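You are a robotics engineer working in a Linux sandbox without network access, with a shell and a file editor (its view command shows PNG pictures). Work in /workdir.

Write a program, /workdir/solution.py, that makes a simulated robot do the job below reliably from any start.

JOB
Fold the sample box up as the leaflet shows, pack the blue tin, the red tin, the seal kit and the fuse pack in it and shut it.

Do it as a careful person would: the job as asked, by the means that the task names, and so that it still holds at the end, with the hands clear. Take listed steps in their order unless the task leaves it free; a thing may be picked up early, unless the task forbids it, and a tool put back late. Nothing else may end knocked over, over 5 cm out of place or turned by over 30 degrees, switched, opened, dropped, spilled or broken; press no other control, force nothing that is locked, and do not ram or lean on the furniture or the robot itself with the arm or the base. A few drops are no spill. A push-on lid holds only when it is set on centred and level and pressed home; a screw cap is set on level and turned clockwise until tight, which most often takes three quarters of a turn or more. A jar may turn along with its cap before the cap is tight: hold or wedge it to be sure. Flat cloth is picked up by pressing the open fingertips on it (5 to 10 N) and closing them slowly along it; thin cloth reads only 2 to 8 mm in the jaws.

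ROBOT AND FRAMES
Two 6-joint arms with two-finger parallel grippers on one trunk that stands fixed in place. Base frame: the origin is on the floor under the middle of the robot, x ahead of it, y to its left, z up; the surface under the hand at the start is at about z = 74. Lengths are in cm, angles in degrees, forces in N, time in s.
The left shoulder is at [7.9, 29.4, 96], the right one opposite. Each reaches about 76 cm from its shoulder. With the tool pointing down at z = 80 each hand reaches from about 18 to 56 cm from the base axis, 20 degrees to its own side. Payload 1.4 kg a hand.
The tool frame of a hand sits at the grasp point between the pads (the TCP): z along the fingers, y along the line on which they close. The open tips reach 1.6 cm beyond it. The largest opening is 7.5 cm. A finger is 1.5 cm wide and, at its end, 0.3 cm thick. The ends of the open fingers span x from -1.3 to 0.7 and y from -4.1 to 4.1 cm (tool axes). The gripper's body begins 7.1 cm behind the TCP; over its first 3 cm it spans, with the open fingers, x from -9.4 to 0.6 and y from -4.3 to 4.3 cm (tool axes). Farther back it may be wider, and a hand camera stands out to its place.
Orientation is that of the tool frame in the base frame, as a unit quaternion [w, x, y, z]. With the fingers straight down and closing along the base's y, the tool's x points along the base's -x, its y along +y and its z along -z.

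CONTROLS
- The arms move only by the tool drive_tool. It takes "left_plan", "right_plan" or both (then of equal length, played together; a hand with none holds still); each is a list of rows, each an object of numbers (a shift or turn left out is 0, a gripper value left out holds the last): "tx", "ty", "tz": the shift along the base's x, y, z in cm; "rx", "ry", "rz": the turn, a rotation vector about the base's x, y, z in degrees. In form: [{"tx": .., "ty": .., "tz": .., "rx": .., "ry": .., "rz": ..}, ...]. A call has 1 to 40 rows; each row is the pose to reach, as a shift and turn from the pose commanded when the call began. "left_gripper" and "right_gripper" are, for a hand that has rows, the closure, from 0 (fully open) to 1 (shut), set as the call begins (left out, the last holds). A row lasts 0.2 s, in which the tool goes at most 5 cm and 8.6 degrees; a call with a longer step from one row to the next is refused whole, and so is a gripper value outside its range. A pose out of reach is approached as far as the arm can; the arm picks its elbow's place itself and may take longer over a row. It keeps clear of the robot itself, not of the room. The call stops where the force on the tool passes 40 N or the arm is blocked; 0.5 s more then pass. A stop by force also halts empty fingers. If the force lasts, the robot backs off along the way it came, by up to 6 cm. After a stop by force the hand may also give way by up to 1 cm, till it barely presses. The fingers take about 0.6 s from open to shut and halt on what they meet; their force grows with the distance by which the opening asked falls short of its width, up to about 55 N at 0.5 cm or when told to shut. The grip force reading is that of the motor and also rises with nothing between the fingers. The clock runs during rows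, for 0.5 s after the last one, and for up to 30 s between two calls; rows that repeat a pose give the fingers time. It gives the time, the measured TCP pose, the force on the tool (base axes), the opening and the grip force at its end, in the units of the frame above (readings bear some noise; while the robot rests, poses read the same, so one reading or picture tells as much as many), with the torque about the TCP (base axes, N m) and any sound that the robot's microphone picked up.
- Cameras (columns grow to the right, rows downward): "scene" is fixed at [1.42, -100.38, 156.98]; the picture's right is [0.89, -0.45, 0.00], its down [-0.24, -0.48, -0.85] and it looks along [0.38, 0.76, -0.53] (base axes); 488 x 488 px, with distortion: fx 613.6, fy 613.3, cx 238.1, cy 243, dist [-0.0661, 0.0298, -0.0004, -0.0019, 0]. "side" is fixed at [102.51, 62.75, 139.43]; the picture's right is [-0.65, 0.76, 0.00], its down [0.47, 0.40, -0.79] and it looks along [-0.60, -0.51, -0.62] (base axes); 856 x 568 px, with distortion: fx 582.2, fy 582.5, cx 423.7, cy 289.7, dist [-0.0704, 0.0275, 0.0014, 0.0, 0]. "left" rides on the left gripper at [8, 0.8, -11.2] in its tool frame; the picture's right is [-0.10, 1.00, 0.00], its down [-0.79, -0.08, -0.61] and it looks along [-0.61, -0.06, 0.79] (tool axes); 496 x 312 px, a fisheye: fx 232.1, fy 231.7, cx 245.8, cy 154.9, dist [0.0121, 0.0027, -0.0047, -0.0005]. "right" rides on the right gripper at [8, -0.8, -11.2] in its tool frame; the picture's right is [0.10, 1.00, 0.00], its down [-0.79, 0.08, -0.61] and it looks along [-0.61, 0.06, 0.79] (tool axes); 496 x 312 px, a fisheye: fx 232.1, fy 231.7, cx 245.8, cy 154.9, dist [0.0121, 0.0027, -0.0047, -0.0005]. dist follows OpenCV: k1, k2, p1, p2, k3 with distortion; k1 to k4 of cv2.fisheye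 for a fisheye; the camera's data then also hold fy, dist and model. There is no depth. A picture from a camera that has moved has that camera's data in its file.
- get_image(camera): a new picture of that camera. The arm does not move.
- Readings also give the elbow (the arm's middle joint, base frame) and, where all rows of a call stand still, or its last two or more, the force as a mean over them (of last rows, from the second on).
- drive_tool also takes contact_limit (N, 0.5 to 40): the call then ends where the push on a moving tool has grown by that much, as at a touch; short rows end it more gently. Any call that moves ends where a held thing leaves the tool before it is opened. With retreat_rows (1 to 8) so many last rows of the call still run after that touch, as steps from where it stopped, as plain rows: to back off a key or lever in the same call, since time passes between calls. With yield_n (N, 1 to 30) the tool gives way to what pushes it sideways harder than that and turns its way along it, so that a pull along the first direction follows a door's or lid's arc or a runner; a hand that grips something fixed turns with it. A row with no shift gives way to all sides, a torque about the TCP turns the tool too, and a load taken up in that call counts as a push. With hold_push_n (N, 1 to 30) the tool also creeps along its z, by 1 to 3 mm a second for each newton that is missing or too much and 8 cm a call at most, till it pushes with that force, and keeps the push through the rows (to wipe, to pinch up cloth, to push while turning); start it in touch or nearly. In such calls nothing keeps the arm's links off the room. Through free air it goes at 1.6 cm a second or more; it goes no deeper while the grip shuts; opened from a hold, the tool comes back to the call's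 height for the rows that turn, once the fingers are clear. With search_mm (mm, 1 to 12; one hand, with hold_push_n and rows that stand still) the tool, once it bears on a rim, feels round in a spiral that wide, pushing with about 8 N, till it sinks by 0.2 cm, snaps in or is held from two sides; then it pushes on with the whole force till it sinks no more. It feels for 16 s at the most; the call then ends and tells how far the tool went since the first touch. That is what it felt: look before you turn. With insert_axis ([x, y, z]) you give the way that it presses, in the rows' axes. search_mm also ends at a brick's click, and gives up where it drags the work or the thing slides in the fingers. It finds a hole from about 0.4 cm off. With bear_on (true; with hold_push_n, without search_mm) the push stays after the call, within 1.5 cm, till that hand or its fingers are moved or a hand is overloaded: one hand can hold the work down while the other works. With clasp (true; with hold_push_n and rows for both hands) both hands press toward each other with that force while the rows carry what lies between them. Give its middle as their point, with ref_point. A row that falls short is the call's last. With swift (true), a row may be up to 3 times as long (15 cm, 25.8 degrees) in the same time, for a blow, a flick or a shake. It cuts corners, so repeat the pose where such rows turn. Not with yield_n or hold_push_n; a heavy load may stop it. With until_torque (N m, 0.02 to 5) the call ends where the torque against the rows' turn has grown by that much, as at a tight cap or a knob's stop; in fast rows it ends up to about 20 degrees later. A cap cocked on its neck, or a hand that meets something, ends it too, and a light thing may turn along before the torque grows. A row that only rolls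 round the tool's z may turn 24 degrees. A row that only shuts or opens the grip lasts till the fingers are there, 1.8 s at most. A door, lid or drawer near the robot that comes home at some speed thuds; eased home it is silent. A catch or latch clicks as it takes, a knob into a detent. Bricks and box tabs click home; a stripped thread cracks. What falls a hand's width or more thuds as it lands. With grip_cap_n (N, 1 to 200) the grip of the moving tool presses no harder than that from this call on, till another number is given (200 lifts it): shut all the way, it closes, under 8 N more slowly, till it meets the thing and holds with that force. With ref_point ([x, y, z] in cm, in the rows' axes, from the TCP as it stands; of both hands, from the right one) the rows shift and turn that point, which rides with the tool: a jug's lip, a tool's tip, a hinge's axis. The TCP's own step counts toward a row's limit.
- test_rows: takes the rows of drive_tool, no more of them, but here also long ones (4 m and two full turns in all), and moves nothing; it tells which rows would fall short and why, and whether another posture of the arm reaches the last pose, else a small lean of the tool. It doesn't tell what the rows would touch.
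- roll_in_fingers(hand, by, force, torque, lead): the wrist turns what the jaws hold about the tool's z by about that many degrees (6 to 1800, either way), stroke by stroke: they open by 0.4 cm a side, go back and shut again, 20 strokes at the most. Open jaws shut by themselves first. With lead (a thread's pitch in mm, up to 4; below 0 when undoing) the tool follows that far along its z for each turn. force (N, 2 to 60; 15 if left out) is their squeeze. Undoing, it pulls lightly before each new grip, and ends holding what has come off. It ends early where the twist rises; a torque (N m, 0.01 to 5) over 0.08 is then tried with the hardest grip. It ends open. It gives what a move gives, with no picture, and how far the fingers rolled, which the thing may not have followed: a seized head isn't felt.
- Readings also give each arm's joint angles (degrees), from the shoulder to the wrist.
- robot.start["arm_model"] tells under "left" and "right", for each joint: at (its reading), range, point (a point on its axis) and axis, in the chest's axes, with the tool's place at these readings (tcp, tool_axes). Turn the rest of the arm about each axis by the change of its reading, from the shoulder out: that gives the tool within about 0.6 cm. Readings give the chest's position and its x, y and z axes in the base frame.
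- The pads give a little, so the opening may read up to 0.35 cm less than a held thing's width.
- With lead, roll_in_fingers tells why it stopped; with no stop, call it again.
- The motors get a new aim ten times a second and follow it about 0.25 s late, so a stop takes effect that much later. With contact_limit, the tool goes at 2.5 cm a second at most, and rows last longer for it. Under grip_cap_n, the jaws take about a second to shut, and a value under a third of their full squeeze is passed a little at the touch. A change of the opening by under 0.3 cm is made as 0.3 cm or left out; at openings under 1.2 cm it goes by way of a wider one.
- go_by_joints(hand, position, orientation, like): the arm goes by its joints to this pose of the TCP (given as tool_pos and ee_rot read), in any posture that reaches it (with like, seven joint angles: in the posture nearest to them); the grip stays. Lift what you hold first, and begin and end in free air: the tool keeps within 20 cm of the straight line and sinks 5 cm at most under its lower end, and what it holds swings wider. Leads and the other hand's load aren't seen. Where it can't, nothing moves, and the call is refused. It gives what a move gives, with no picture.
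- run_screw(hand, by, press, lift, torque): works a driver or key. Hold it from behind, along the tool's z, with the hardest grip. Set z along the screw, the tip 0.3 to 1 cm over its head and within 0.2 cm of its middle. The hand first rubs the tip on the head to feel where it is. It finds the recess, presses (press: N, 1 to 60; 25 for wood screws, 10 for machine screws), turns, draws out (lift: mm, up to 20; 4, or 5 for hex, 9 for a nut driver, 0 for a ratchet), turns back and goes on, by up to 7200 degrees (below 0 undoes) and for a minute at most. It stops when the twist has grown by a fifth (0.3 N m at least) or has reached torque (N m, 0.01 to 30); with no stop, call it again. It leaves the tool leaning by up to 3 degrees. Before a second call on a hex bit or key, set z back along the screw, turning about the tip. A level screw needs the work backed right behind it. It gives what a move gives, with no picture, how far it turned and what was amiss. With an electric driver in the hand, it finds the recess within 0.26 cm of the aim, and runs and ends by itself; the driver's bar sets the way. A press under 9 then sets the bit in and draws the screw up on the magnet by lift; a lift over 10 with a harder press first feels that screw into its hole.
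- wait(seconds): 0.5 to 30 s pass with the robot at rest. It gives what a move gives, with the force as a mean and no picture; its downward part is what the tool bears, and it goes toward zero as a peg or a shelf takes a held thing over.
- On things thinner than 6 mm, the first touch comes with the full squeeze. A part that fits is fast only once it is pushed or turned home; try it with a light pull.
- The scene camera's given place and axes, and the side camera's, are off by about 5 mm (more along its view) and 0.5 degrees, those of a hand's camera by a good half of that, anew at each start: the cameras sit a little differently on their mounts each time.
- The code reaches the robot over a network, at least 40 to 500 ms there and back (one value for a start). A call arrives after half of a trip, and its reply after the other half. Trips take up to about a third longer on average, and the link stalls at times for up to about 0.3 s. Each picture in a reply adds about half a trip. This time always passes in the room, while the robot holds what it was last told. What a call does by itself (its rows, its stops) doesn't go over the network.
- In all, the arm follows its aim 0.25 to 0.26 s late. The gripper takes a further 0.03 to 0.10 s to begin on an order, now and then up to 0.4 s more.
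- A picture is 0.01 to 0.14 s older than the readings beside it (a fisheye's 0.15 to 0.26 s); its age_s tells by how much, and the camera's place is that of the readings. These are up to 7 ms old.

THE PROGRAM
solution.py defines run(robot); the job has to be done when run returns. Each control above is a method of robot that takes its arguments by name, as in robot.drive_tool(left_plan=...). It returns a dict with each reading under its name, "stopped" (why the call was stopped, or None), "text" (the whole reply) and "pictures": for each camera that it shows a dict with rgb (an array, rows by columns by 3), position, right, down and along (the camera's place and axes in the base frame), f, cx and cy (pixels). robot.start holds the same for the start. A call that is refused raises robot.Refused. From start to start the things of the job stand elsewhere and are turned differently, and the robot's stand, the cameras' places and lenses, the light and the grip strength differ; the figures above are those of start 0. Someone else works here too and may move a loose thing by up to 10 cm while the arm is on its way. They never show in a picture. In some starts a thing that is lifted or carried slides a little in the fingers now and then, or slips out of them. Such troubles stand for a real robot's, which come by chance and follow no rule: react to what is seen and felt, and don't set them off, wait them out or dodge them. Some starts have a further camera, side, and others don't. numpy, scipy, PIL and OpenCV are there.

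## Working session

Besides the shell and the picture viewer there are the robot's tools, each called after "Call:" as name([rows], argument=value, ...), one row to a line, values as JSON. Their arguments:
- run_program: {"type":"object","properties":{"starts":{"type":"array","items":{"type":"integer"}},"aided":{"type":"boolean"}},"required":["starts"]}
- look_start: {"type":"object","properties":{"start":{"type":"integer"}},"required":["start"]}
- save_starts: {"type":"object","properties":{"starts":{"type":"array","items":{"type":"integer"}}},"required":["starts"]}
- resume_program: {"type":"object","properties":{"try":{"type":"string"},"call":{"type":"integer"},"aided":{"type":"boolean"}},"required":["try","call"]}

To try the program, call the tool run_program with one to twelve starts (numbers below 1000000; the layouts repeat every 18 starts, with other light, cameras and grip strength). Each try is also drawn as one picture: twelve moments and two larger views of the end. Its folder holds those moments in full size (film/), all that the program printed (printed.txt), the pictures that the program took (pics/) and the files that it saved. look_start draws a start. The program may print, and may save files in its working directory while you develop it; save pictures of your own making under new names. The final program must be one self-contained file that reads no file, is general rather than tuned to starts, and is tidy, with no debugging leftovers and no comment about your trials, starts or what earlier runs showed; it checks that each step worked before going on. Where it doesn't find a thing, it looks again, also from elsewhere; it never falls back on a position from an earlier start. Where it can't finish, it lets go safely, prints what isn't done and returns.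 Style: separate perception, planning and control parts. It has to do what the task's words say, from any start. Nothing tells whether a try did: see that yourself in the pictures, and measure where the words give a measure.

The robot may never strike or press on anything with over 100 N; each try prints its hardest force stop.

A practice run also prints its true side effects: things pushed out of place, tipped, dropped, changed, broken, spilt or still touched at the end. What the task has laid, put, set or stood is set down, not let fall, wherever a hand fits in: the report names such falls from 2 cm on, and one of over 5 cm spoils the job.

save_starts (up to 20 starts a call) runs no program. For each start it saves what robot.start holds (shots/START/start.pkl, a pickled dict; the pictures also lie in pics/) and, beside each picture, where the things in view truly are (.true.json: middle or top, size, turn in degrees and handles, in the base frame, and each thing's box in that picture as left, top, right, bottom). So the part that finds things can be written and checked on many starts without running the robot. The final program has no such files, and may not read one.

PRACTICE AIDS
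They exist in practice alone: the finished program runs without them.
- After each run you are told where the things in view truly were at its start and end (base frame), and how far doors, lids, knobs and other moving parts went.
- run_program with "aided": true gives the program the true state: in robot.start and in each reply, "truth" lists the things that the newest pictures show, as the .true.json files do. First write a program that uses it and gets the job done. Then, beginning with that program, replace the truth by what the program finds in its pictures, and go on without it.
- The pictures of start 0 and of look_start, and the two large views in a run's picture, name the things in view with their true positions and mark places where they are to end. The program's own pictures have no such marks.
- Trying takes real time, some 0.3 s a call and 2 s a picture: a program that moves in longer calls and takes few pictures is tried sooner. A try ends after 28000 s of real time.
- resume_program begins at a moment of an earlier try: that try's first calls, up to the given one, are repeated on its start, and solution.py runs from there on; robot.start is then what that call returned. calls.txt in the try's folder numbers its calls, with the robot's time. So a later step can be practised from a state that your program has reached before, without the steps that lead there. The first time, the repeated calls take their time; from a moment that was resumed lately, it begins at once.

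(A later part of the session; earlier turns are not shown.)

```bash
cd /workdir; cat src/3_planning.py; cat src/4_control.py
```

```text
# =============================================================================
# Planning
# =============================================================================

TIP = vec(0.6, 0, 1.6)
OPEN = 7.5
DOWN = np.diag([-1.0, 1, -1])
BEAM_FRONT, BEAM_TOP = 16.0, 100.0

# Balls (x, y, z, radius in tool axes) that make up a finger, from its pad, and the rest of a hand.
FINGER_BALLS = np.array([(0.2, 0.2, 1.2, 0.4), (-1, 0.2, 0.6, 0.4), (0, 0.4, -1, 0.7), (-3, 0.3, -1, 0.6),
                         (-5, 0.4, -2.7, 0.7), (-7, 0.4, -4.2, 0.7), (-9, 0.4, -5.6, 0.8), (0, 0.5, -3.5, 1),
                         (-3, 0.3, -4.5, 1.4)])
HAND_BALLS = np.array([(x, y, -8.3, 2.2) for x in (-1.5, -7.3) for y in (-5, 0, 5)] +
                      [(-4.4, 0, -12, 4.5), (-4.4, 0, -17, 4.5), (7.3, 0, -11.5, 2.5), (3, 0, -11, 2)])


class Way(namedtuple('Way', 'position axes force torque', defaults=(NONE, NONE))):
    """A pose of a hand, with the force and the torque that it is to exert there."""

    @property
    def tip(self):
        return self.position + self.axes @ TIP

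    def shifted(self, by):
        return self._replace(position=self.position + by)

    def backed(self, by):
        """This pose drawn back along the fingers, exerting nothing."""
        return Way(self.position - self.axes[:, 2] * by, self.axes)

    def toward(self, other, share):
        axes = turn(turn_of(other.axes @ self.axes.T) * share) @ self.axes
        tip, force, torque = (a + (b - a) * share for a, b in
                              ((self.tip, other.tip), (self.force, other.force), (self.torque, other.torque)))
        return Way(tip - axes @ TIP, axes, force, torque)


def tool_axes(along, camera):
    along = unit(along)
    across = unit(camera - along * (camera @ along))
    return np.stack([across, np.cross(along, across), along], 1)


def aim(box, tip, along, camera, finger=NONE, push=NONE, twist=NONE):
    """A way given in box axes. finger leads from between the fingertips to the one that is meant."""
    frame = box.frame()[0]
    axes, tip, force = tool_axes(frame @ along, frame @ camera), box.world(tip), frame @ push
    position = tip - axes @ TIP - frame @ finger
    return Way(position, axes, force, np.cross((tip - position) / 100, force) + box.mirror * frame @ twist)


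def astride(box, v, z, slant=0, finger=0, push=(0, 0), u=-1.5):
    """A hand that closes along V, its fingers leaning toward the lid by slant.

    (u, v, z) is the place of the fingertip that lies by finger toward the lid from the middle.
    """
    rock = turn(U * slant)
    return aim(box, vec(u, v, z), rock @ -Z, -U, rock @ V * finger, vec(0, *push))


def crease_moment(angle, length):
    return 0.0006 * length * (8 + 0.38 * angle)


# --- the arms ----------------------------------------------------------------

Posture = namedtuple('Posture', 'position axes joints spindles')


class Chain:
    """Kinematics of an arm with soft joints, which stand a little off their readings."""

    STIFFNESS = np.radians([80, 80, 80, 10, 10, 10])
    GIVE = vec(0, 0.08, 0, 0.85, 0.4, 0)
    WEIGHTS = 9.81 * vec(0, 1.47, 0.98, 0.47, 0.4, 0.7)

    def __init__(self, start, hand):
        model = start['arm_model'][hand]
        chest, origin = np.array(start['chest axes'], float).T, vec(*start['chest position'])
        used = norm(np.array(model['axis'], float)) > 0.5
        self.rest, self.limits = np.array(model['at'])[used], np.array(model['range'])[used]
        self.joints = np.array(model['point'])[used] @ chest.T + origin
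        self.spindles = unit(np.array(model['axis'])[used] @ chest.T)
        self.position, self.axes = chest @ model['tcp'] + origin, turn(turn_of(chest @ np.array(model['tool_axes']).T))
        self.offsets = np.zeros(6)
        joints = self.joints
        self.heading = atan(*(joints[1] - joints[0])[1::-1])
        ahead = vec(cos(self.heading), sin(self.heading), 0)
        wrist = joints[5] + self.spindles[5] * ((joints[4] - joints[5]) @ self.spindles[5])
        links = np.diff([joints[1], joints[2], joints[3], wrist], axis=0)
        self.wrist, self.lengths = self.axes.T @ (wrist - self.position), norm(links)
        self.slopes = (atan(links @ ahead, links[:, 2]) + [180, 0, 0]) % 360 - [180, 0, 0]
        self.shoulder = (joints[1] - joints[0]) @ ahead

    def posture(self, angles):
        axes, shift, joints, spindles = np.eye(3), NONE, [], []
        for joint, spindle, change in zip(self.joints, self.spindles, angles - self.rest):
            joints.append(axes @ joint + shift)
            spindles.append(axes @ spindle)
            axes = axes @ turn(spindle * change)
            shift = joints[-1] - axes @ joint
        return Posture(axes @ self.position + shift, axes @ self.axes, np.array(joints), np.array(spindles))

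    def way(self, angles):
        return Way(*self.posture(angles)[:2])

    def solve(self, way):
        """Joint angles for a pose, and by how much the arm is too short for it."""
        def between(a, b, about):
            return atan(np.linalg.det([a, b, about]), a @ b)

        wrist = way.position + way.axes @ self.wrist - self.joints[0]
        heading = atan(wrist[1], wrist[0])
        ahead = vec(cos(heading), sin(heading), 0)
        upper, fore, short = self.lengths
        last = atan(way.axes[:, 2] @ ahead, way.axes[2, 2]) % 360
        out = wrist @ ahead - self.shoulder - short * sin(last)
        up = wrist[2] + self.joints[0, 2] - self.joints[1, 2] - short * cos(last)
        span = np.hypot(out, up)
        bend = np.degrees(np.arccos(np.clip((span ** 2 - upper ** 2 - fore ** 2) / (2 * upper * fore), -1, 1)))
        first = atan(out, up) - atan(fore * sin(bend), upper + fore * cos(bend))
        pitches = np.diff(vec(first, first + bend, last) - self.slopes, prepend=0)
        swing, spindles = wrap(heading - self.heading) * self.spindles[0, 2], self.spindles
        left = (turn(spindles[0] * swing) @ turn(spindles[1] * pitches.sum())).T @ way.axes @ self.axes.T
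        angles = self.rest + vec(swing, *pitches, between(spindles[5], left @ spindles[5], spindles[4]),
                                 between(left.T @ spindles[4], spindles[4], spindles[5]))
        angles[5] = wrap(angles[5])
        return angles, max(0, span - upper - fore)

    def torques(self, angles, way):
        """The torques that the arm's weight puts on the joints, and those that the way's push takes."""
        position, axes, joints, spindles = self.posture(angles)
        middles = np.vstack([joints[0], (joints[1:4] + joints[2:5]) / 2, joints[5], position + axes @ (-4.4, 0, -9.5)])
        arms = np.triu(np.ones((6, 6)))[..., None] * (middles - joints[:, None]) * self.WEIGHTS[:, None] / 100
        weight = (np.cross(arms.sum(1), -Z) * spindles).sum(1)
        return weight, ((np.cross((position - joints) / 100, way.force) + way.torque) * spindles).sum(1)

    def actual(self, read, exerting=Way(NONE, DOWN)):
        """Where the hand truly is when it reads as this pose."""
        angles = self.solve(read)[0]
        weight, push = self.torques(angles, exerting)
        return self.way(angles + self.offsets + self.GIVE * (weight - push))

    def drive(self, way):
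        """The motor angles at a way, those to command for its push, and the arm's shortfall."""
        angles, shortfall = self.solve(way)
        weight, push = self.torques(angles, way)
        motors = angles - self.offsets - self.GIVE * (weight - push)
        return motors, motors + push / self.STIFFNESS, shortfall

    def leeway(self, angles):
        return min((angles - self.limits[:, 0]).min(), (self.limits[:, 1] - angles).min(), angles[2] - 12)

    def margin(self, way):
        """How many degrees the arm has to spare for a way; below zero it can't be reached."""
        motors, command, shortfall = self.drive(way)
        rest, lead = self.way(motors), self.way(command)
        strain = min(12.4 - norm(lead.position - rest.position), 22 - norm(turn_of(lead.axes @ rest.axes.T)))
        return min(self.leeway(motors), self.leeway(command), 3 * beam_clearance(hand_balls(lead, OPEN)),
                   10 * strain) - 100 * shortfall

    def balls(self, angles, gap, load=0):
        posture = self.posture(angles)
        elbow, wrist, knuckle = posture.joints[2:5]
        links = np.vstack([np.linspace(elbow, wrist, 5), knuckle])
        return np.vstack([hand_balls(posture, gap, load), np.c_[links, np.full(6, 5.0)]])


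def hand_balls(way, gap, load=0):
    """The balls of a hand in the base frame; load is the radius of a thing that it holds."""
    finger = FINGER_BALLS + (0, gap / 2, 0, 0)
    held = [(-0.5 + (load - 1) * cos(a), (load - 1) * sin(a), 1, 1.1) for a in range(0, 360, 45) if load]
    balls = np.vstack([finger, finger * (1, -1, 1, 1), HAND_BALLS, np.reshape(held, (-1, 4))])
    return np.c_[balls[:, :3] @ way.axes.T + way.position, balls[:, 3]]


def beam_clearance(balls):
    """How far the balls stay from the beam that carries the arms."""
    return np.maximum(balls[:, 0] - balls[:, 3] - BEAM_FRONT, balls[:, 2] - balls[:, 3] - BEAM_TOP).min()


class Room:
    """What an arm has to keep clear of: points, the balls of the other arm, the table and the beam."""

    def __init__(self, points, other):
        self.tree, self.other = cKDTree(points), other

    def around(self, balls):
        apart = norm(balls[:, None, :3] - self.other[:, :3]) - balls[:, 3:] - self.other[:, 3]
        return min((self.tree.query(balls[:, :3])[0] - balls[:, 3]).min(), apart.min() - 2, beam_clearance(balls) + 1)

    def clearance(self, balls):
        return min(self.around(balls), (balls[:, 2] - balls[:, 3]).min() - TABLE)


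def routes(chain, start, goal, room, gap, load=0):
    """Lists of ways that lead from start to goal with room to spare, the shortest first."""
    def clearance(angles):
        return min(room.clearance(chain.balls(angles, gap, load)), chain.leeway(angles) / 2)

    def clear(angles):
        position = chain.way(angles).position
        needed = min(2.5, *(spare + 0.25 * norm(position - end.position) for spare, end in zip(spares, (start, goal))))
        return clearance(angles) > needed - 0.4

    def leg(a, b):
        return np.linspace(stops[a], stops[b], int(abs((stops[a] - stops[b]) * pace).max() / 3) + 2)[1:]

    def passable(a, b):
        if (a, b) not in known:
            known[a, b] = all(clear(angles) for angles in leg(a, b)[::-1])
        return known[a, b]

    def ways(path):
        return [chain.way(angles) for a, b in zip(path, path[1:]) for angles in leg(a, b)][:-1] + [goal]

    pace, known = vec(1.3, 1.3, 1, 0.7, 0.7, 0.5), {}
    stops = [chain.solve(start)[0], chain.solve(goal)[0]]
    spares = [clearance(angles) for angles in stops]
    if passable(0, 1):
        yield ways([0, 1])
    chance = np.random.default_rng(0)
    vias = [way for end in (start, goal) for by in (4, 9) for way in (end.backed(by), end.shifted(Z * by))]
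    for share in np.clip(chance.uniform(-0.4, 1.4, 160), 0, 1):
        way = chain.way(stops[0] + (stops[1] - stops[0]) * share)
        vias.append(Way(way.position + chance.normal(Z * 4, (7, 9, 5)), turn(chance.normal(0, 10, 3)) @ way.axes))
    stops += [angles for angles, shortfall in map(chain.solve, vias) if not shortfall and clear(angles)][:70]
    length = norm((np.array(stops)[:, None] - stops) * pace) + 8
    between = range(2, len(stops))
    paths = [(0, a, 1) for a in between] + [(0, a, b, 1) for a in between for b in between if a != b]
    for path in sorted(paths, key=lambda path: sum(length[a, b] for a, b in zip(path, path[1:]))):
        if passable(0, path[1]) and passable(path[-2], 1) and passable(*path[1:3]):
            yield ways(path)


Sighting = namedtuple('Sighting', 'read camera fit mount')


def camera_move(read, actual, mount, camera):
    """Shift and turn from a hand camera's given pose to its true one."""
    position = actual.position + actual.axes @ (read.axes.T @ (camera - read.position) + mount[:3])
    return np.r_[position - camera, turn_of(actual.axes @ turn(mount[3:]) @ read.axes.T)]


def fit_arms(chains, sightings, blank):
    """Joint offsets and camera mounts that explain both hands' views of the blank, and where it truly lies."""
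    def misses(state):
        spin, middle, out = turn(Z * state[2]), blank.world(NONE), [state[:3] / 0.5]
        for chain, seen, own in zip(chains, sightings, state[3:].reshape(2, 12)):
            chain.offsets = own[:6]
            out += [own[:6] / (0.6, 1, 1, 2, 2, 1.5), (own[6:9] - np.median([s.mount for s in seen], 0)) / 0.07, own[9:] / 0.3]
            for s in seen:
                model, move = camera_move(s.read, chain.actual(s.read), own[6:], s.camera), s.fit.moves
                place = middle + spin @ (s.camera + move[:3] - middle) + vec(*state[:2], 0)
                miss = np.r_[s.camera + model[:3] - place, turn_of(turn(model[3:]) @ (spin @ turn(move[3:])).T)]
                doubt = 0.5 * np.linalg.inv(s.fit.information) + np.diag(np.repeat((0.07, 0.12), 3) ** 2)
                out.append(np.linalg.solve(np.linalg.cholesky(doubt), miss))
        return np.concatenate(out)

    chains = [copy.copy(chain) for chain in chains]
    state = least_squares(misses, np.zeros(27), loss='soft_l1', f_scale=2, max_nfev=25).x
    blank = blank.but({name: blank[name] + change for name, change in zip(('x', 'y', 'yaw'), state)})
    return state[3:].reshape(2, 2, 6), blank, np.sqrt(np.mean(misses(state) ** 2))


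# --- the box -----------------------------------------------------------------

# Places (x, y, yaw) of the box at which the hands can do each part of the folding.
FOR_NEAR_SIDE, FOR_FAR_SIDE, FOR_FRONT = (39.5, -4, 0), (34.5, -4, -5), (35.3, -4, -5)
FOR_LID, FOR_WINGS, FOR_PACKING = (38, -7, 5), (41.5, -8, 21), (38, -5, 3)

Edge = namedtuple('Edge', 'crease outward width camera pitches sideways deepest')
EDGES = {'far side': Edge((HALF_WIDTH, -5), U, 4.93, -V, (10, -5), 3, 4.5),
         'near side': Edge((-HALF_WIDTH, -5), -U, 4.93, -V, (15, 15), 3, 4.5),
         'inner': Edge((-2.6, -14.4), -V, 5.15, -U, (9, 9), 4, 2.6)}


class Bite:
    """Raising a panel off the table: one finger pins the card behind the crease, the other draws the panel up."""

    PRESS = 24

    def __init__(self, box, edge, angle):
        self.box, self.edge, self.pitch = box, edge, edge.pitches[int(angle > 7)]
        self.depth = min(edge.deepest, 6.65 - edge.width * cos(max(0, angle - 8)))
        self.span = self.depth + edge.width * max(0, cos(angle))

    def way(self, rock=-2, gap=OPEN, height=0, press=0, moment=0, out=0):
        edge, hinge = self.edge, np.cross(self.edge.outward, Z)
        rocked = turn(hinge * rock)
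        return aim(self.box, vec(*edge.crease, CARD + height) - edge.outward * (self.depth - out),
                   rocked @ lean(self.pitch, -edge.camera), rocked @ edge.camera, -rocked @ edge.outward * gap / 2,
                   -(Z + edge.outward * edge.sideways / self.PRESS) * press, hinge * moment)

    def rocked(self, rock, gap):
        return self.way(rock, gap, press=self.PRESS, moment=min(0.2, rock * 0.015))


def slope(angle):
    """The directions along a panel that rises toward the lid by an angle, and out of its inner face."""
    return vec(0, cos(angle), sin(angle)), vec(0, -sin(angle), cos(angle))


def on_lid(back, lid, along, off=0):
    """A point of the lid's outer face, for these slopes of the back wall and of the lid."""
    hinge = vec(0, HALF_DEPTH, CARD / 2) + slope(back)[0] * WALL
    return hinge + slope(lid)[0] * along - slope(lid)[1] * (CARD / 2 + off)


def slide_path(box, goal):
    """Places on the way of a slide, which keeps to the robot's side of the straight line."""
    lead = 2 if goal['x'] < box['x'] else 1
    return [box.but({name: box[name] + (goal[name] - box[name]) * min(1, share * (lead if name == 'x' else 1))
                     for name in ('x', 'y', 'yaw')}) for share in np.linspace(0, 1, 5)]


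def swept_cells(box):
    """The cells of the table that the box and the fingers pass over during the folding."""
    def patch(box, near, far):
        return box.world([(-4, near, 0), (6, near, 0), (6, far, 0), (-4, far, 0)])

    tray = box.but(dict.fromkeys([name for name in CREASES if 'side' in name or 'ear' in name] + ['front', 'top', 'inner'], 90))
    boxes = slide_path(box, box.placed(*FOR_NEAR_SIDE)) + [box.placed(*FOR_FAR_SIDE), tray.placed(*FOR_LID)]
    outlines = [outline for b in boxes + [tray.placed(*FOR_WINGS).but(back=30)] for outline in b.outlines()]
    outlines += [patch(box.placed(*FOR_FRONT), -25, -19), patch(box.placed(*FOR_LID), 35, 42)]
    return cells_under(outlines)


# --- the things --------------------------------------------------------------

Grip = namedtuple('Grip', 'name arm heading slant width gap')


def holding_way(foot, heading, slant=0):
    """The hand that holds a thing, its camera toward heading and its fingers leaning the other way by slant."""
    camera = vec(cos(heading), sin(heading), 0)
    axes = tool_axes(lean(slant, -camera), camera)
    return Way(foot + camera * (1.1 - slant / 30) + Z * 0.35 - axes @ TIP, axes)


def grips(thing, arms):
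    """The ways of taking a thing, the safest first."""
    kind = thing.kind
    sides = [(0, kind.width), (180, kind.width)]
    if not kind.round and kind.length < OPEN - 1:
        sides += [(90, kind.length), (270, kind.length)]
    options = [(slant + 2 * abs(askew) * (not kind.round) + 10 * (width > kind.width),
                Grip(thing['name'], arm, thing['yaw'] + side + askew, slant, width,
                     width + 1.3 if thing.in_tray else OPEN))
               for arm in arms for slant in (0, 14, 28, 40) for side, width in sides
               for askew in (range(0, 180, 15) if kind.round else (0, -13, 13, -25, 25))]
    return sorted(options, key=lambda option: option[0])


def usable(arm, way, room, gap):
    """How much room and reach an arm has to spare for setting down or taking up at a way."""
    reach = min(arm.chain.margin(way), arm.chain.margin(way.backed(6))) / 4
    if reach < 0.5:
        return min(reach, 0)
    balls = [arm.chain.balls(arm.chain.solve(w)[0], gap) for w in (way, way.backed(3), way.backed(6))]
    return min(reach, *(room.around(b) + 0.5 for b in balls))


def slots(box, thing, others, arm):
    """Free places for a thing in the box, as (foot, heading), those on the arm's own side first."""
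    places = []
    for row in (arm.side * box.mirror, -arm.side * box.mirror):
        v = 7.7 - thing.kind.length / 2 if row > 0 else thing.kind.length / 2 - 6.4
        toward = box.frame()[0] @ V * row
        places += [(box.world(vec(u, v, CARD)), atan(toward[1], toward[0])) for u in (4.3, -4.3)]
    return [place for place in places if all(norm(other.foot - place[0]) > 5 for other in others)]


def lies_well(thing, box):
    """Whether a thing in the tray leaves room for the wings and the flap of the lid."""
    u, v, _ = box.local(thing.corners()).T
    return abs(u).max() < 8.5 and v.min() > -7.5 and v.max() < 9.5


def free_spots(thing, others, free, shoulder):
    """Places on free cells of the table that an arm reaches with ease, the nearest to the thing first."""
    cells, spare = GRID[::4, ::4], distance_to(~free)[::4, ::4]
    reach = norm(cells[..., :2] - shoulder[:2])
    good = (spare > thing.radius + 3) & (reach > 25) & (reach < 47) & (cells[..., 0] > 27)
    for other in others:
        good &= norm(cells - other.foot) > thing.radius + other.radius + 4.5
    return sorted(cells[good], key=lambda cell: norm(cell - thing.foot))


# =============================================================================
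# Control
# =============================================================================

Row = namedtuple('Row', 'command way')


class Arm:
    """One arm: it goes by ways, and makes their pushes by leading the soft joints."""

    def __init__(self, rig, hand):
        self.rig, self.hand, self.side = rig, hand, 1 if hand == 'left' else -1
        self.chain, self.mount = Chain(rig.reply, hand), np.zeros(6)
        self.command = self.way = self.read()
        self.holding, self.bracing = None, False

    @property
    def gap(self):
        return self.rig.reply[self.hand + '_finger_gap']

    def read(self):
        w, x, y, z = self.rig.reply[self.hand + '_ee_rot']
        return Way(vec(*self.rig.reply[self.hand + '_tool_pos']), Rotation.from_quat((x, y, z, w)).as_matrix())

    def pose(self):
        return self.chain.actual(self.read(), self.way)

    def balls(self):
        return self.chain.balls(self.chain.solve(self.pose())[0], self.gap)

    def resync(self):
        self.command, self.way = self.read(), self.chain.actual(self.read())

    def reaches(self, *ways, margin=2):
        return all(self.chain.margin(way) > margin for way in ways)

    def rows(self, ways, step=4.0, spin=7.5):
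        def command(way):
            _, angles, shortfall = self.chain.drive(way)
            return Way(*way[:2]) if shortfall else self.chain.way(angles)

        def count(a, b, step, spin):
            return max(1, int(np.ceil(max(norm(b.position - a.position) / step, norm(turn_of(b.axes @ a.axes.T)) / spin))))

        rows = [Row(self.command, self.way)]
        for goal in ways:
            first = rows[-1]
            for share in np.linspace(0, 1, count(first.command, command(goal), step, spin) + 1)[1:]:
                way, last = first.way.toward(goal, share), rows[-1].command
                target = command(way)
                parts = count(last, target, 4.7, 8.3)
                rows += [Row(last.toward(target, (part + 1) / parts), way) for part in range(parts)]
        return rows[1:]

    def plan(self, rows):
        steps, spin = [], NONE
        for row in rows:
            short = turn_of(row.command.axes @ self.command.axes.T)
            spin = min(short, short - 360 * unit(short), key=lambda other: norm(other - spin))
            steps.append(np.r_[row.command.position - self.command.position, spin])
        return {self.hand + '_plan': [dict(zip(('tx', 'ty', 'tz', 'rx', 'ry', 'rz'), step.tolist())) for step in steps]}

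    def move(self, *ways, gap=None, cap=None, step=4.0, spin=7.5):
        self.rig.play({self: self.rows(ways, step, spin)}, gap, cap)

    def grip(self, gap, rows=1, cap=None):
        self.rig.play({self: [Row(self.command, self.way)] * rows}, gap, cap)

    def allows(self, rows):
        """Whether the robot would go through these rows without falling short."""
        every = len(rows) // 40 + 1
        return 'short by' not in self.rig.robot.test_rows(**self.plan(rows[::-every][::-1]))['text']


class Rig:
    """The robot, with its latest readings and what it has heard."""

    def __init__(self, robot):
        self.robot, self.reply, self.clicks = robot, robot.start, 0
        self.arms = [Arm(self, hand) for hand in ('right', 'left')]

    def listen(self, reply):
        self.clicks += sum(line.count('click') for line in reply['text'].splitlines() if line.startswith('heard'))
        return reply

    def wait(self, seconds):
        self.reply = self.listen(self.robot.wait(seconds=seconds))

    def picture(self, camera):
        return self.listen(self.robot.get_image(camera=camera))['pictures'][camera]

    def play(self, plans, gap=None, cap=None):
        """Go through the rows of one or both arms. Card that slides in the fingers doesn't end the move."""
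        while any(plans.values()):
            length = min(20, max(map(len, plans.values())))
            played = {arm: (rows + length * [rows[-1] if rows else Row(arm.command, arm.way)])[:length]
                      for arm, rows in plans.items()}
            call = {} if cap is None else {'grip_cap_n': cap}
            for arm, rows in played.items():
                call.update(arm.plan(rows))
                if gap is not None:
                    call[arm.hand + '_gripper'] = float(np.clip(1 - gap / OPEN, 0, 1))
            self.reply = self.listen(self.robot.drive_tool(**call))
            stopped, text = self.reply['stopped'], self.reply['text']
            for arm, rows in played.items():
                if stopped or f'{arm.hand} hand out of reach' in text:
                    arm.resync()
                else:
                    arm.command, arm.way = rows[-1]
            if 'left the tool' in (stopped or '') and not any(arm.holding for arm in plans):
                done = int(re.search(r'stopped in row (\d+)', text)[1])
                plans = {arm: arm.rows([row.way for row in rows[done:] or played[arm][-1:]]) for arm, rows in plans.items()}
            elif stopped or 'out of reach' in text:
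                raise Trouble(f'a move was cut short ({stopped or "out of reach"})')
            else:
                plans = {arm: rows[length:] for arm, rows in plans.items()}


class Workplace:
    """What is known of the box, the things and the table, with the looking and travelling that rest on it."""

    def __init__(self, robot):
        self.rig = Rig(robot)
        self.arms = self.rig.arms
        self.fixed = {name: np.zeros(6) for name in ('scene', 'side') if name in robot.start['pictures']}
        self.box, self.things, self.packed = None, {}, []
        self.top, self.edge, self.furniture = None, None, np.full((1, 3), 999.0)

    @property
    def front(self):
        """The arm on the side of the front wall."""
        return self.arms[bool(self.box) and self.box.mirror < 0]

    @property
    def back(self):
        return self.other(self.front)

    def other(self, arm):
        return self.arms[arm is self.arms[0]]

    def expect(self, changes):
        self.box = self.box.but(changes)

    def view(self, camera, slack=(0.4, 0.4)):
        """A new view from an arm or from a fixed camera."""
        if camera in self.fixed:
            return View(self.rig.picture(camera), slack).moved(self.fixed[camera])
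        view = View(self.rig.picture(camera.hand), slack)
        return view.moved(camera_move(camera.read(), camera.pose(), camera.mount, view.position))

    def look(self, *arms, creases=None):
        """Find the box anew, and the angles of the creases that are in doubt. The first arm's view decides where it is."""
        slack = 0.08 if any(arm.bracing for arm in self.arms) else 1.5
        spread = {'x': slack, 'y': slack, 'yaw': 2 * slack, **(creases or {})}
        cameras, views = [*arms, *self.fixed], []
        for camera in cameras:
            views.append(self.view(camera, (0.4, 0.4) if views else (0.1, 0.25)))
            if creases and len(views) < min(3, len(cameras)):
                continue
            fit = fit_box(self.box, views, spread)
            if fit.support > 0.6 and max(fit.doubt['x'], fit.doubt['y']) < 0.4:
                break
        else:
            guesses = [self.box.but(x=self.box['x'] + x, y=self.box['y'] + y) for x in (-6, 0, 6) for y in (-6, 0, 6)]
            guess = max((search_box(guess, views, {'x': 8, 'y': 8, 'yaw': 15}) for guess in guesses),
                        key=lambda guess: overlap(guess, views))
            fit = max(fit, fit_box(guess, views, {**spread, 'x': 1.5, 'y': 1.5, 'yaw': 3}), key=lambda fit: fit.support)
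            if fit.support < 0.35:
                raise Trouble('the box is not seen as it should be')
        self.box = fit.box
        return fit

    def room(self, arm, without=None):
        held = arm.holding and arm.holding.name
        points = [self.furniture] + ([self.box.surface()] if self.box else [])
        points += [thing.corners() for name, thing in self.things.items() if name not in (without, held)]
        return Room(np.vstack(points), self.other(arm).balls())

    def travel(self, arm, goal, gap=None, cap=None):
        """Take a hand through free air to a pose."""
        load = self.things[arm.holding.name].radius if arm.holding else 0
        found = routes(arm.chain, arm.pose(), goal, self.room(arm), max(arm.gap, gap or 0), load)
        for route, _ in zip(found, range(8)):
            rows = arm.rows(route + [goal])
            if len(rows) < 5 or arm.allows(rows):
                return self.rig.play({arm: rows}, gap, cap)
        raise Trouble(f'the {arm.hand} hand finds no free way')

    def approach(self, arm, way_for, gap=None, cap=None, helpers=(), **look):
        """Travel to a pose that goes with the box and look from there; follow the box if it has been moved."""
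        for _ in range(4):
            before = self.box
            self.travel(arm, way_for(before), gap, cap)
            self.look(arm, *helpers, **look)
            if self.box.distance(before) < 2.5:
                return
        raise Trouble('the box does not keep its place')

    def park(self, arm):
        rest = Way(vec(31, 38 * arm.side, 95), DOWN)
        if norm(arm.way.position - rest.position) > 1 or arm.gap < 7:
            self.travel(arm, rest, OPEN)
```

```bash
cd /workdir; sed -n 1,400p src/5_steps.py
```

```text
# =============================================================================
# The job
# =============================================================================
# --- getting to know the place -----------------------------------------------

# Poses for looking at the blank: shift from its base in x and to the arm's side, height, yaw, roll and pitch.
LOOKOUTS = ((-1, 6, 90, -10, 0, 0), (0, 4, 88, -80, -15, 0), (2, 5, 86, 10, -20, 0), (4, 2, 90, -30, 0, -15),
            (0, -2, 87, 15, 12, 5))


def locate_blank(place):
    for arm in place.arms:
        place.park(arm)
    views = [place.view(name, (0.6, 0.5)) for name in place.fixed] + [place.view(arm, (1, 3)) for arm in place.arms]
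    fit = find_blank(views)
    if fit.support < 0.4:
        raise Trouble('the flat box is not found')
    place.box = fit.box


def sight_blank(place, arm):
    """An arm's views of the flat blank from several poses."""
    box, sightings = place.box, []
    for x, y, z, yaw, roll, pitch in LOOKOUTS:
        axes = turn(vec(roll * arm.side, pitch, 0)) @ turn(Z * yaw * arm.side) @ DOWN
        wanted = Way(vec(min(box['x'], 42) + x, box['y'] + 6 * box.mirror + y * arm.side, z), axes)
        ways = [wanted.toward(Way(vec(38, 18 * arm.side, 87), axes), share) for share in np.linspace(0, 1, 12)]
        place.travel(arm, next((way for way in ways if arm.reaches(way, margin=6)), ways[-1]), OPEN)
        view = View(place.rig.picture(arm.hand), (1, 3))
        fit = fit_camera(box, view)
        if fit.support > 0.6:
            sightings.append(Sighting(arm.read(), view.position, fit, fit_mount(view, *arm.read()[:2])))
    place.park(arm)
    if len(sightings) < 3:
        raise Trouble(f'the {arm.hand} hand does not see the flat box well')
    return sightings


def calibrate(place):
    """Find the blank, and learn from it how far the arms and the cameras are off."""
    locate_blank(place)
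    sightings = [sight_blank(place, arm) for arm in place.arms]
    errors, place.box, misfit = fit_arms([arm.chain for arm in place.arms], sightings, place.box)
    if misfit > 2.5:
        raise Trouble('the views of the flat box do not agree')
    for arm, (offsets, mount) in zip(place.arms, errors):
        arm.chain.offsets, arm.mount = offsets, mount
        arm.way = arm.chain.actual(arm.command)
    views = [View(place.rig.picture(name), (0.6, 0.5)) for name in place.fixed]
    place.fixed = dict(zip(place.fixed, refine_box(place.box, views, {}).moves))


def sweep_views(place):
    """Views of the whole table."""
    views = []
    for arm in place.arms:
        place.travel(arm, Way(vec(42, 36 * arm.side, 93), tool_axes(lean(22, X), -X)), OPEN)
        views.append(place.view(arm))
        place.park(arm)
        views.append(place.view(arm))
    return views + [place.view(name) for name in place.fixed]


def take_stock(place):
    views = sweep_views(place)
    found = {name: find_thing(name, views, place.box) for name in THINGS}
    place.things = {name: thing for name, thing in found.items() if thing}
    place.top, place.edge = find_table(views, place.box, place.things.values())
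    place.furniture = np.vstack([place.furniture[:1], find_furniture(place.top)])


# --- moving the things -------------------------------------------------------

def look_into_tray(place, name):
    """Find a thing in the tray from above, or give None."""
    arm = place.back
    place.park(place.front)
    place.approach(arm, lambda box: aim(box, vec(0, 1, 12), -Z, V), OPEN)
    thing = find_packed(name, place.view(arm), place.box)
    place.park(arm)
    return thing


def find_again(place, name):
    """Look for a thing in the tray, if that is made, and all over the table."""
    place.things.pop(name, None)
    thing = place.box['front'] > 80 and look_into_tray(place, name) or find_thing(name, sweep_views(place), place.box)
    if thing is None:
        raise Trouble(f'the {name} is not found')
    place.things[name] = thing


def look_closely(place, arm, name):
    """Find a thing from a hand that hovers over where it was; tells whether it is still there."""
    before, view = place.things[name], place.view(arm)
    thing = find_packed(name, view, place.box) if before.in_tray else find_thing(name, [view], place.box, near=before)
    if thing is None:
        find_again(place, name)
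        return False
    place.things[name] = thing = thing.but(yaw=before['yaw'] + wrap(2 * (thing['yaw'] - before['yaw'])) / 2)
    return norm(thing.foot - before.foot) < 2 and (thing.kind.round or abs(thing['yaw'] - before['yaw']) < 15)


def choose_grip(place, name, upright=False):
    thing, best = place.things[name], None
    rooms = {arm: place.room(arm, without=name) for arm in place.arms}
    for cost, grip in grips(thing, sorted(place.arms, key=lambda arm: -arm.side * thing['y'])[:1]):
        if (upright and cost) or (best and cost > best[0]):
            break
        spare = usable(grip.arm, holding_way(thing.foot, grip.heading, grip.slant), rooms[grip.arm], grip.gap)
        if spare > 0.5 and (best is None or cost + 3 * max(0, 4 - spare) < best[0]):
            best = cost + 3 * max(0, 4 - spare), grip


def pick(place, name, upright=False):
    """Take a thing up. Gives the grip, or None if no grip of the kind asked for reaches it."""
    for _ in range(5):
        if name not in place.things:
            find_again(place, name)
        grip, before = choose_grip(place, name, upright), place.things[name]
        if grip is None:
            return None
        arm = grip.arm
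        place.travel(arm, holding_way(before.foot, grip.heading, grip.slant).backed(6), OPEN, 14)
        if not look_closely(place, arm, name):
            continue
        thing = place.things[name]
        grip = grip._replace(heading=grip.heading + (0 if thing.kind.round else thing['yaw'] - before['yaw']))
        way = holding_way(thing.foot, grip.heading, grip.slant)
        arm.move(way.backed(3), way, gap=grip.gap, step=1.5)
        arm.grip(0, rows=6, cap=14)
        if abs(arm.gap - grip.width) < 0.7:
            arm.holding = grip
            arm.move(way.shifted(Z * 2), way.backed(4).shifted(Z * 2), step=2)
            return grip
        arm.grip(grip.gap)
        arm.move(way.backed(6))
    raise Trouble(f'the {name} cannot be taken')


def set_down(place, arm, foot, heading):
    grip = arm.holding
    way, thing = holding_way(foot, heading, grip.slant), place.things[grip.name]
    arm.move(way.shifted(Z * 1.5), step=2)
    arm.move(way.shifted(-Z * 0.4), step=0.6)
    arm.grip(min(OPEN, arm.gap + 1.2), rows=3)
    arm.holding = None
    place.things[grip.name] = thing.but(x=foot[0], y=foot[1], z=foot[2], yaw=thing['yaw'] + heading - grip.heading)
    arm.move(way.backed(3), way.backed(7), step=2)


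def set_aside(place, arm, taken):
    """Set what an arm holds down on a spot that is easy to reach and lies outside the cells that are taken."""
    grip, shoulder, room = arm.holding, arm.chain.joints[0], place.room(arm)
    thing = place.things[grip.name]
    others = [other for other in place.things.values() if other is not thing]
    for foot in free_spots(thing, others, place.top & (taken == 0), shoulder):
        heading = grip.heading + atan(*(foot - shoulder)[1::-1]) - atan(*(thing.foot - shoulder)[1::-1])
        way = holding_way(foot, heading, grip.slant)
        if usable(arm, way, room, OPEN) > 1.5:
            place.travel(arm, way.shifted(Z * 4))
            return set_down(place, arm, foot, heading)
    raise Trouble(f'there is no room for the {grip.name}')


def put_aside(place, name, taken):
    grip = pick(place, name)
    if grip is None:
        raise Trouble(f'the {name} is out of reach')
    set_aside(place, grip.arm, taken)


def make_room(place):
    """Move the things aside that lie where the box is folded."""
    swept = swept_cells(place.box)
    for name, thing in list(place.things.items()):
        if sample(distance_to(swept), on_grid(thing.corners())).min() < 2:
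            put_aside(place, name, swept)
    for arm in place.arms:
        place.park(arm)


def lay_in_tray(place, arm):
    thing = place.things[arm.holding.name]
    others = [place.things[name] for name in place.packed]

    def slot(box):
        for foot, heading in slots(box, thing, others, arm):
            if arm.reaches(holding_way(foot, heading), holding_way(foot, heading).shifted(Z * 7)):
                return foot, heading
        raise Trouble(f'no place in the box is free for the {arm.holding.name}')

    place.approach(arm, lambda box: holding_way(*slot(box)).shifted(Z * 7))
    arm.move(holding_way(*slot(place.box)).shifted(Z * 7))
    set_down(place, arm, *slot(place.box))


def pack(place, name):
    for _ in range(3):
        grip = pick(place, name, upright=True)
        if grip is None and place.things[name].in_tray:
            break
        if grip is None:
            put_aside(place, name, cells_under(place.box.outlines()))
            continue
        lay_in_tray(place, grip.arm)
        look_closely(place, grip.arm, name)
        place.park(grip.arm)
        if place.things[name].in_tray and lies_well(place.things[name], place.box):
            break
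    if not place.things[name].in_tray:
        raise Trouble(f'the {name} does not lie in the box')
    place.packed.append(name)


# --- folding -----------------------------------------------------------------

def slide_blank(place, station):
    """Slide the box to a place, under two hands that press on its base and on its lid."""
    arms = {place.front: (-7, 20), place.back: (22, -20)}
    goal = place.box.placed(*station)

    def way(box, arm, z, press=0, pull=NONE):
        v, slant = arms[arm]
        tip, push = goal.local(box.world(vec(along[arm], v, z))), pull @ goal.frame()[0] - Z * press
        return aim(goal, tip, lean(slant, V), -U, push=push)

    def both(ways_for, step):
        place.rig.play({arm: arm.rows(ways_for(arm), step) for arm in arms})

    def pulling(arm, path):
        pulls = [6 * unit(way(b, arm, 0).position - way(a, arm, 0).position) for a, b in zip(path, path[1:])]
        return [way(box, arm, CARD, 12, pull) for box, pull in zip(path, pulls[:1] + pulls)]

    for _ in range(5):
        if place.box.distance(goal) < 1.4:
            return
        farthest = 1 if place.box['far side'] > 20 else 7
        along = {arm: np.clip(38 - (place.box.world(V * v)[0] + goal.world(V * v)[0]) / 2, -7, farthest)
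                 for arm, (v, _) in arms.items()}
        place.travel(place.back, way(place.box, place.back, 7), 0, 15)
        place.approach(place.front, lambda box: way(box, place.front, 7), 0, 15, helpers=[place.back])
        if norm(place.back.way.tip - way(place.box, place.back, 7).tip) > 3:
            continue
        path = slide_path(place.box, goal)
        both(lambda arm: [way(path[0], arm, 1.5), way(path[0], arm, CARD, 12)], 2)
        ways = {arm: pulling(arm, path) for arm in arms}
        ends = {arm: arm.pose().tip + ways[arm][-1].tip - ways[arm][0].tip for arm in arms}
        count = int(place.box.distance(goal) / 3) + 2
        place.rig.play({arm: arm.rows([a.toward(b, (i + 1) / count) for a, b in zip([arm.way] + ways[arm], ways[arm])
                                       for i in range(count)]) for arm in arms})
        for _ in range(3):
            lags = {arm: (ends[arm] - arm.pose().tip) * (1, 1, 0) for arm in arms}
            if max(map(norm, lags.values())) > 0.3:
                both(lambda arm: [arm.way.shifted(lags[arm] / max(1, norm(lags[arm]) / 1.5))], 0.5)
        both(lambda arm: [way(goal, arm, CARD, 6), way(goal, arm, 3), way(goal, arm, 7)], 2)
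        place.box = goal
        place.look(place.front, place.back)
    if place.box.distance(goal) > 2.5:
        raise Trouble('the box does not slide to its place')


def bite(place, edge, angle):
    """Raise a panel further; once it stands high enough, fold it right over so that its crease takes a set.

    Tells whether the fingers got as far as that.
    """
    arm, plan = place.front, Bite(place.box, edge, angle)
    cap, out = (12, 0) if angle < 12 else (16, 1)
    rock = next((rock for rock in range(26 if angle < 8 else 36, 14, -2)
                 if arm.reaches(plan.rocked(rock, 6), plan.rocked(rock, 3))), 16)
    arm.move(plan.way(height=6, out=out), plan.way(height=1.2, out=out), gap=OPEN)
    arm.move(plan.way(height=0.7, out=out), plan.way(height=0.5), plan.way(), plan.way(press=plan.PRESS, moment=-0.5), step=1.5)
    arm.grip(plan.span - 2 if angle < 45 else plan.span, cap=cap)
    gap = arm.gap
    folded = (plan.depth * sin(166) + CARD) / sin(166 - rock)
    try:
        arm.move(*[plan.rocked(r, gap - 0.02 * r) for r in np.linspace(0, rock, 5)[1:]], gap=gap - 1.6, cap=cap, spin=8.2)
        while angle > 24 and arm.gap > folded + 0.3:
            gap = arm.gap
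            next_gap = max(folded, gap - 1.3)
            arm.move(plan.rocked(rock, next_gap), plan.rocked(rock, next_gap), gap=next_gap - 0.1, cap=cap + 4, step=0.5)
            if gap - arm.gap < 0.25:
                break
    except Trouble:
        arm.move(plan.rocked(rock, arm.gap))
    place.rig.wait(4)
    over = arm.gap < folded + 1
    arm.move(plan.way(10, press=3), gap=OPEN)
    arm.move(plan.way(height=2), plan.way(height=8))
    return over


def brace_way(box, v, toward, z=CARD, press=0, slant=25):
    """Shut fingers that hold the box down, with the hand leaning out of the other's way."""
    return aim(box, vec(0, v, z), lean(slant, toward), -toward, push=-Z * press)


def brace(place, arm, v, toward, press, slant=25):
    if arm.bracing:
        return
    before = place.box
    place.approach(arm, lambda box: brace_way(box, v, toward, 8, 0, slant), 0, 15)
    if place.box.distance(before) < 1.3:
        place.box = before
    arm.move(brace_way(place.box, v, toward, 1.2, 0, slant), brace_way(place.box, v, toward, CARD, press, slant), step=2)
    arm.bracing = True


def unbrace(arm):
    arm.bracing = False
    arm.move(arm.pose(), arm.pose().shifted(Z * 8))


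def raise_side(place, side):
    name, ears = side + ' side', [f'{side} {end} ear' for end in ENDS]
    station, creases, folds = FOR_FAR_SIDE, doubts(8, name), 0
    if side == 'near':
        station = (max(FOR_NEAR_SIDE[0], place.edge + 16.5) if place.edge < 25.7 else 38.5, *FOR_NEAR_SIDE[1:])
    for count in range(11):
        if place.box.distance(place.box.placed(*station)) > (3 if count else 1.4):
            slide_blank(place, station)
        watch = brace_way(place.box.placed(*station), 22, -V, 13)
        if norm(place.back.way.tip - watch.tip) > 1:
            place.travel(place.back, watch, 0, 15)
        place.approach(place.front, lambda box: Bite(box, EDGES[name], box[name]).way(height=8), OPEN,
                       helpers=[place.back], creases=creases)
        angle = place.box[name]
        folds += angle > 60
        if angle > (86, 86, 84, 82, 79)[min(folds, 4)]:
            return
        if bite(place, EDGES[name], angle):
            place.expect({name: max(angle, 70)})
            creases = {name: 35, **doubts(18, *ears)}
        else:
            place.expect({name: angle + 13})
            creases = doubts(18, name)
    raise Trouble(f'the {name} does not stay up')


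def fold_ear(place, arm, side, end):
    name, inward, out = f'{side} {end} ear', -U * SIDES[side], V * ENDS[end]

    def way(box, angle, height=0, off=0, moment=0):
        along = out * cos(angle) + inward * sin(angle)
        tip = out * EAR_CREASE - inward * (HALF_WIDTH + off) + along * (5.2 if side == 'far' else 3.7) + Z * (2.9 + height)
        return aim(box, tip, -Z, along * SIDES[side], twist=np.cross(out, inward) * moment)

    def start(box):
        return next((a for a in (0, 8, 16, 24) if arm.reaches(way(box, box[name] + a), margin=3)), 32) + box[name]

    off = 2.9 * cos(place.box[side + ' side'])
    place.approach(arm, lambda box: way(box, start(box), 5, off), 5, creases=doubts(10, name))
    box, angle = place.box, start(place.box)
    arm.move(way(box, angle, 3, off), way(box, angle, 0, off), step=2)
    arm.move(way(box, angle, 0, off / 2), *3 * [way(box, angle)], gap=0, cap=30)
    if not 0.08 < arm.gap < 0.7:
        raise Trouble(f'the {name} is not between the fingers')
    arm.move(*[way(box, a, moment=0.08) for a in (45, 75, 105, 135, 163, 163) if a > angle])
    held = arm.gap > 0.08
    arm.move(way(box, 125), way(box, 88))
    arm.grip(2.5)
    arm.move(way(box, 88, 5))
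    place.expect({name: 85})
    if not held:
        place.look(arm, creases=doubts(30, name))
        raise Trouble(f'the {name} slipped out of the fingers')


def fold_ears(place, end):
    arm, holder = (place.front, place.back)[::-ENDS[end]]
    if place.box.distance(place.box.placed(*FOR_FRONT)) > 2.5:
        slide_blank(place, FOR_FRONT)
    place.travel(arm, brace_way(place.box, 20 * ENDS[end], -V * ENDS[end], 11))
    brace(place, holder, -16.5 * ENDS[end], V * ENDS[end], 15)
    for side in SIDES:
        if place.box[f'{side} {end} ear'] < 70:
            fold_ear(place, arm, side, end)
    unbrace(holder)


def raise_front(place):
    """Lift the end of the front flap, get a finger under it and push the front wall up."""
    arm, flap = place.front, ['front', 'top', 'inner']

    def lifted():
        return place.box.outlines()[list(PANELS).index('inner')][:, 2].max() - TABLE

    def under(v, z, push=(0, 0)):
        return astride(place.box, v, z, 45, -3.7, push)

    def arc(angle, radius):
        return under(-HALF_DEPTH - radius * cos(angle) - 0.25 * sin(angle), 0.15 + radius * sin(angle) - 0.25 * cos(angle),
                     vec(sin(angle), cos(angle) / 2) * 22 / radius)

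    place.travel(place.back, brace_way(place.box, 22, -V, 13), 0, 15)
    for count in range(5):
        place.approach(arm, lambda box: Bite(box, EDGES['inner'], 0).way(height=8), OPEN, creases=doubts(8, *flap))
        if lifted() > 1.05:
```

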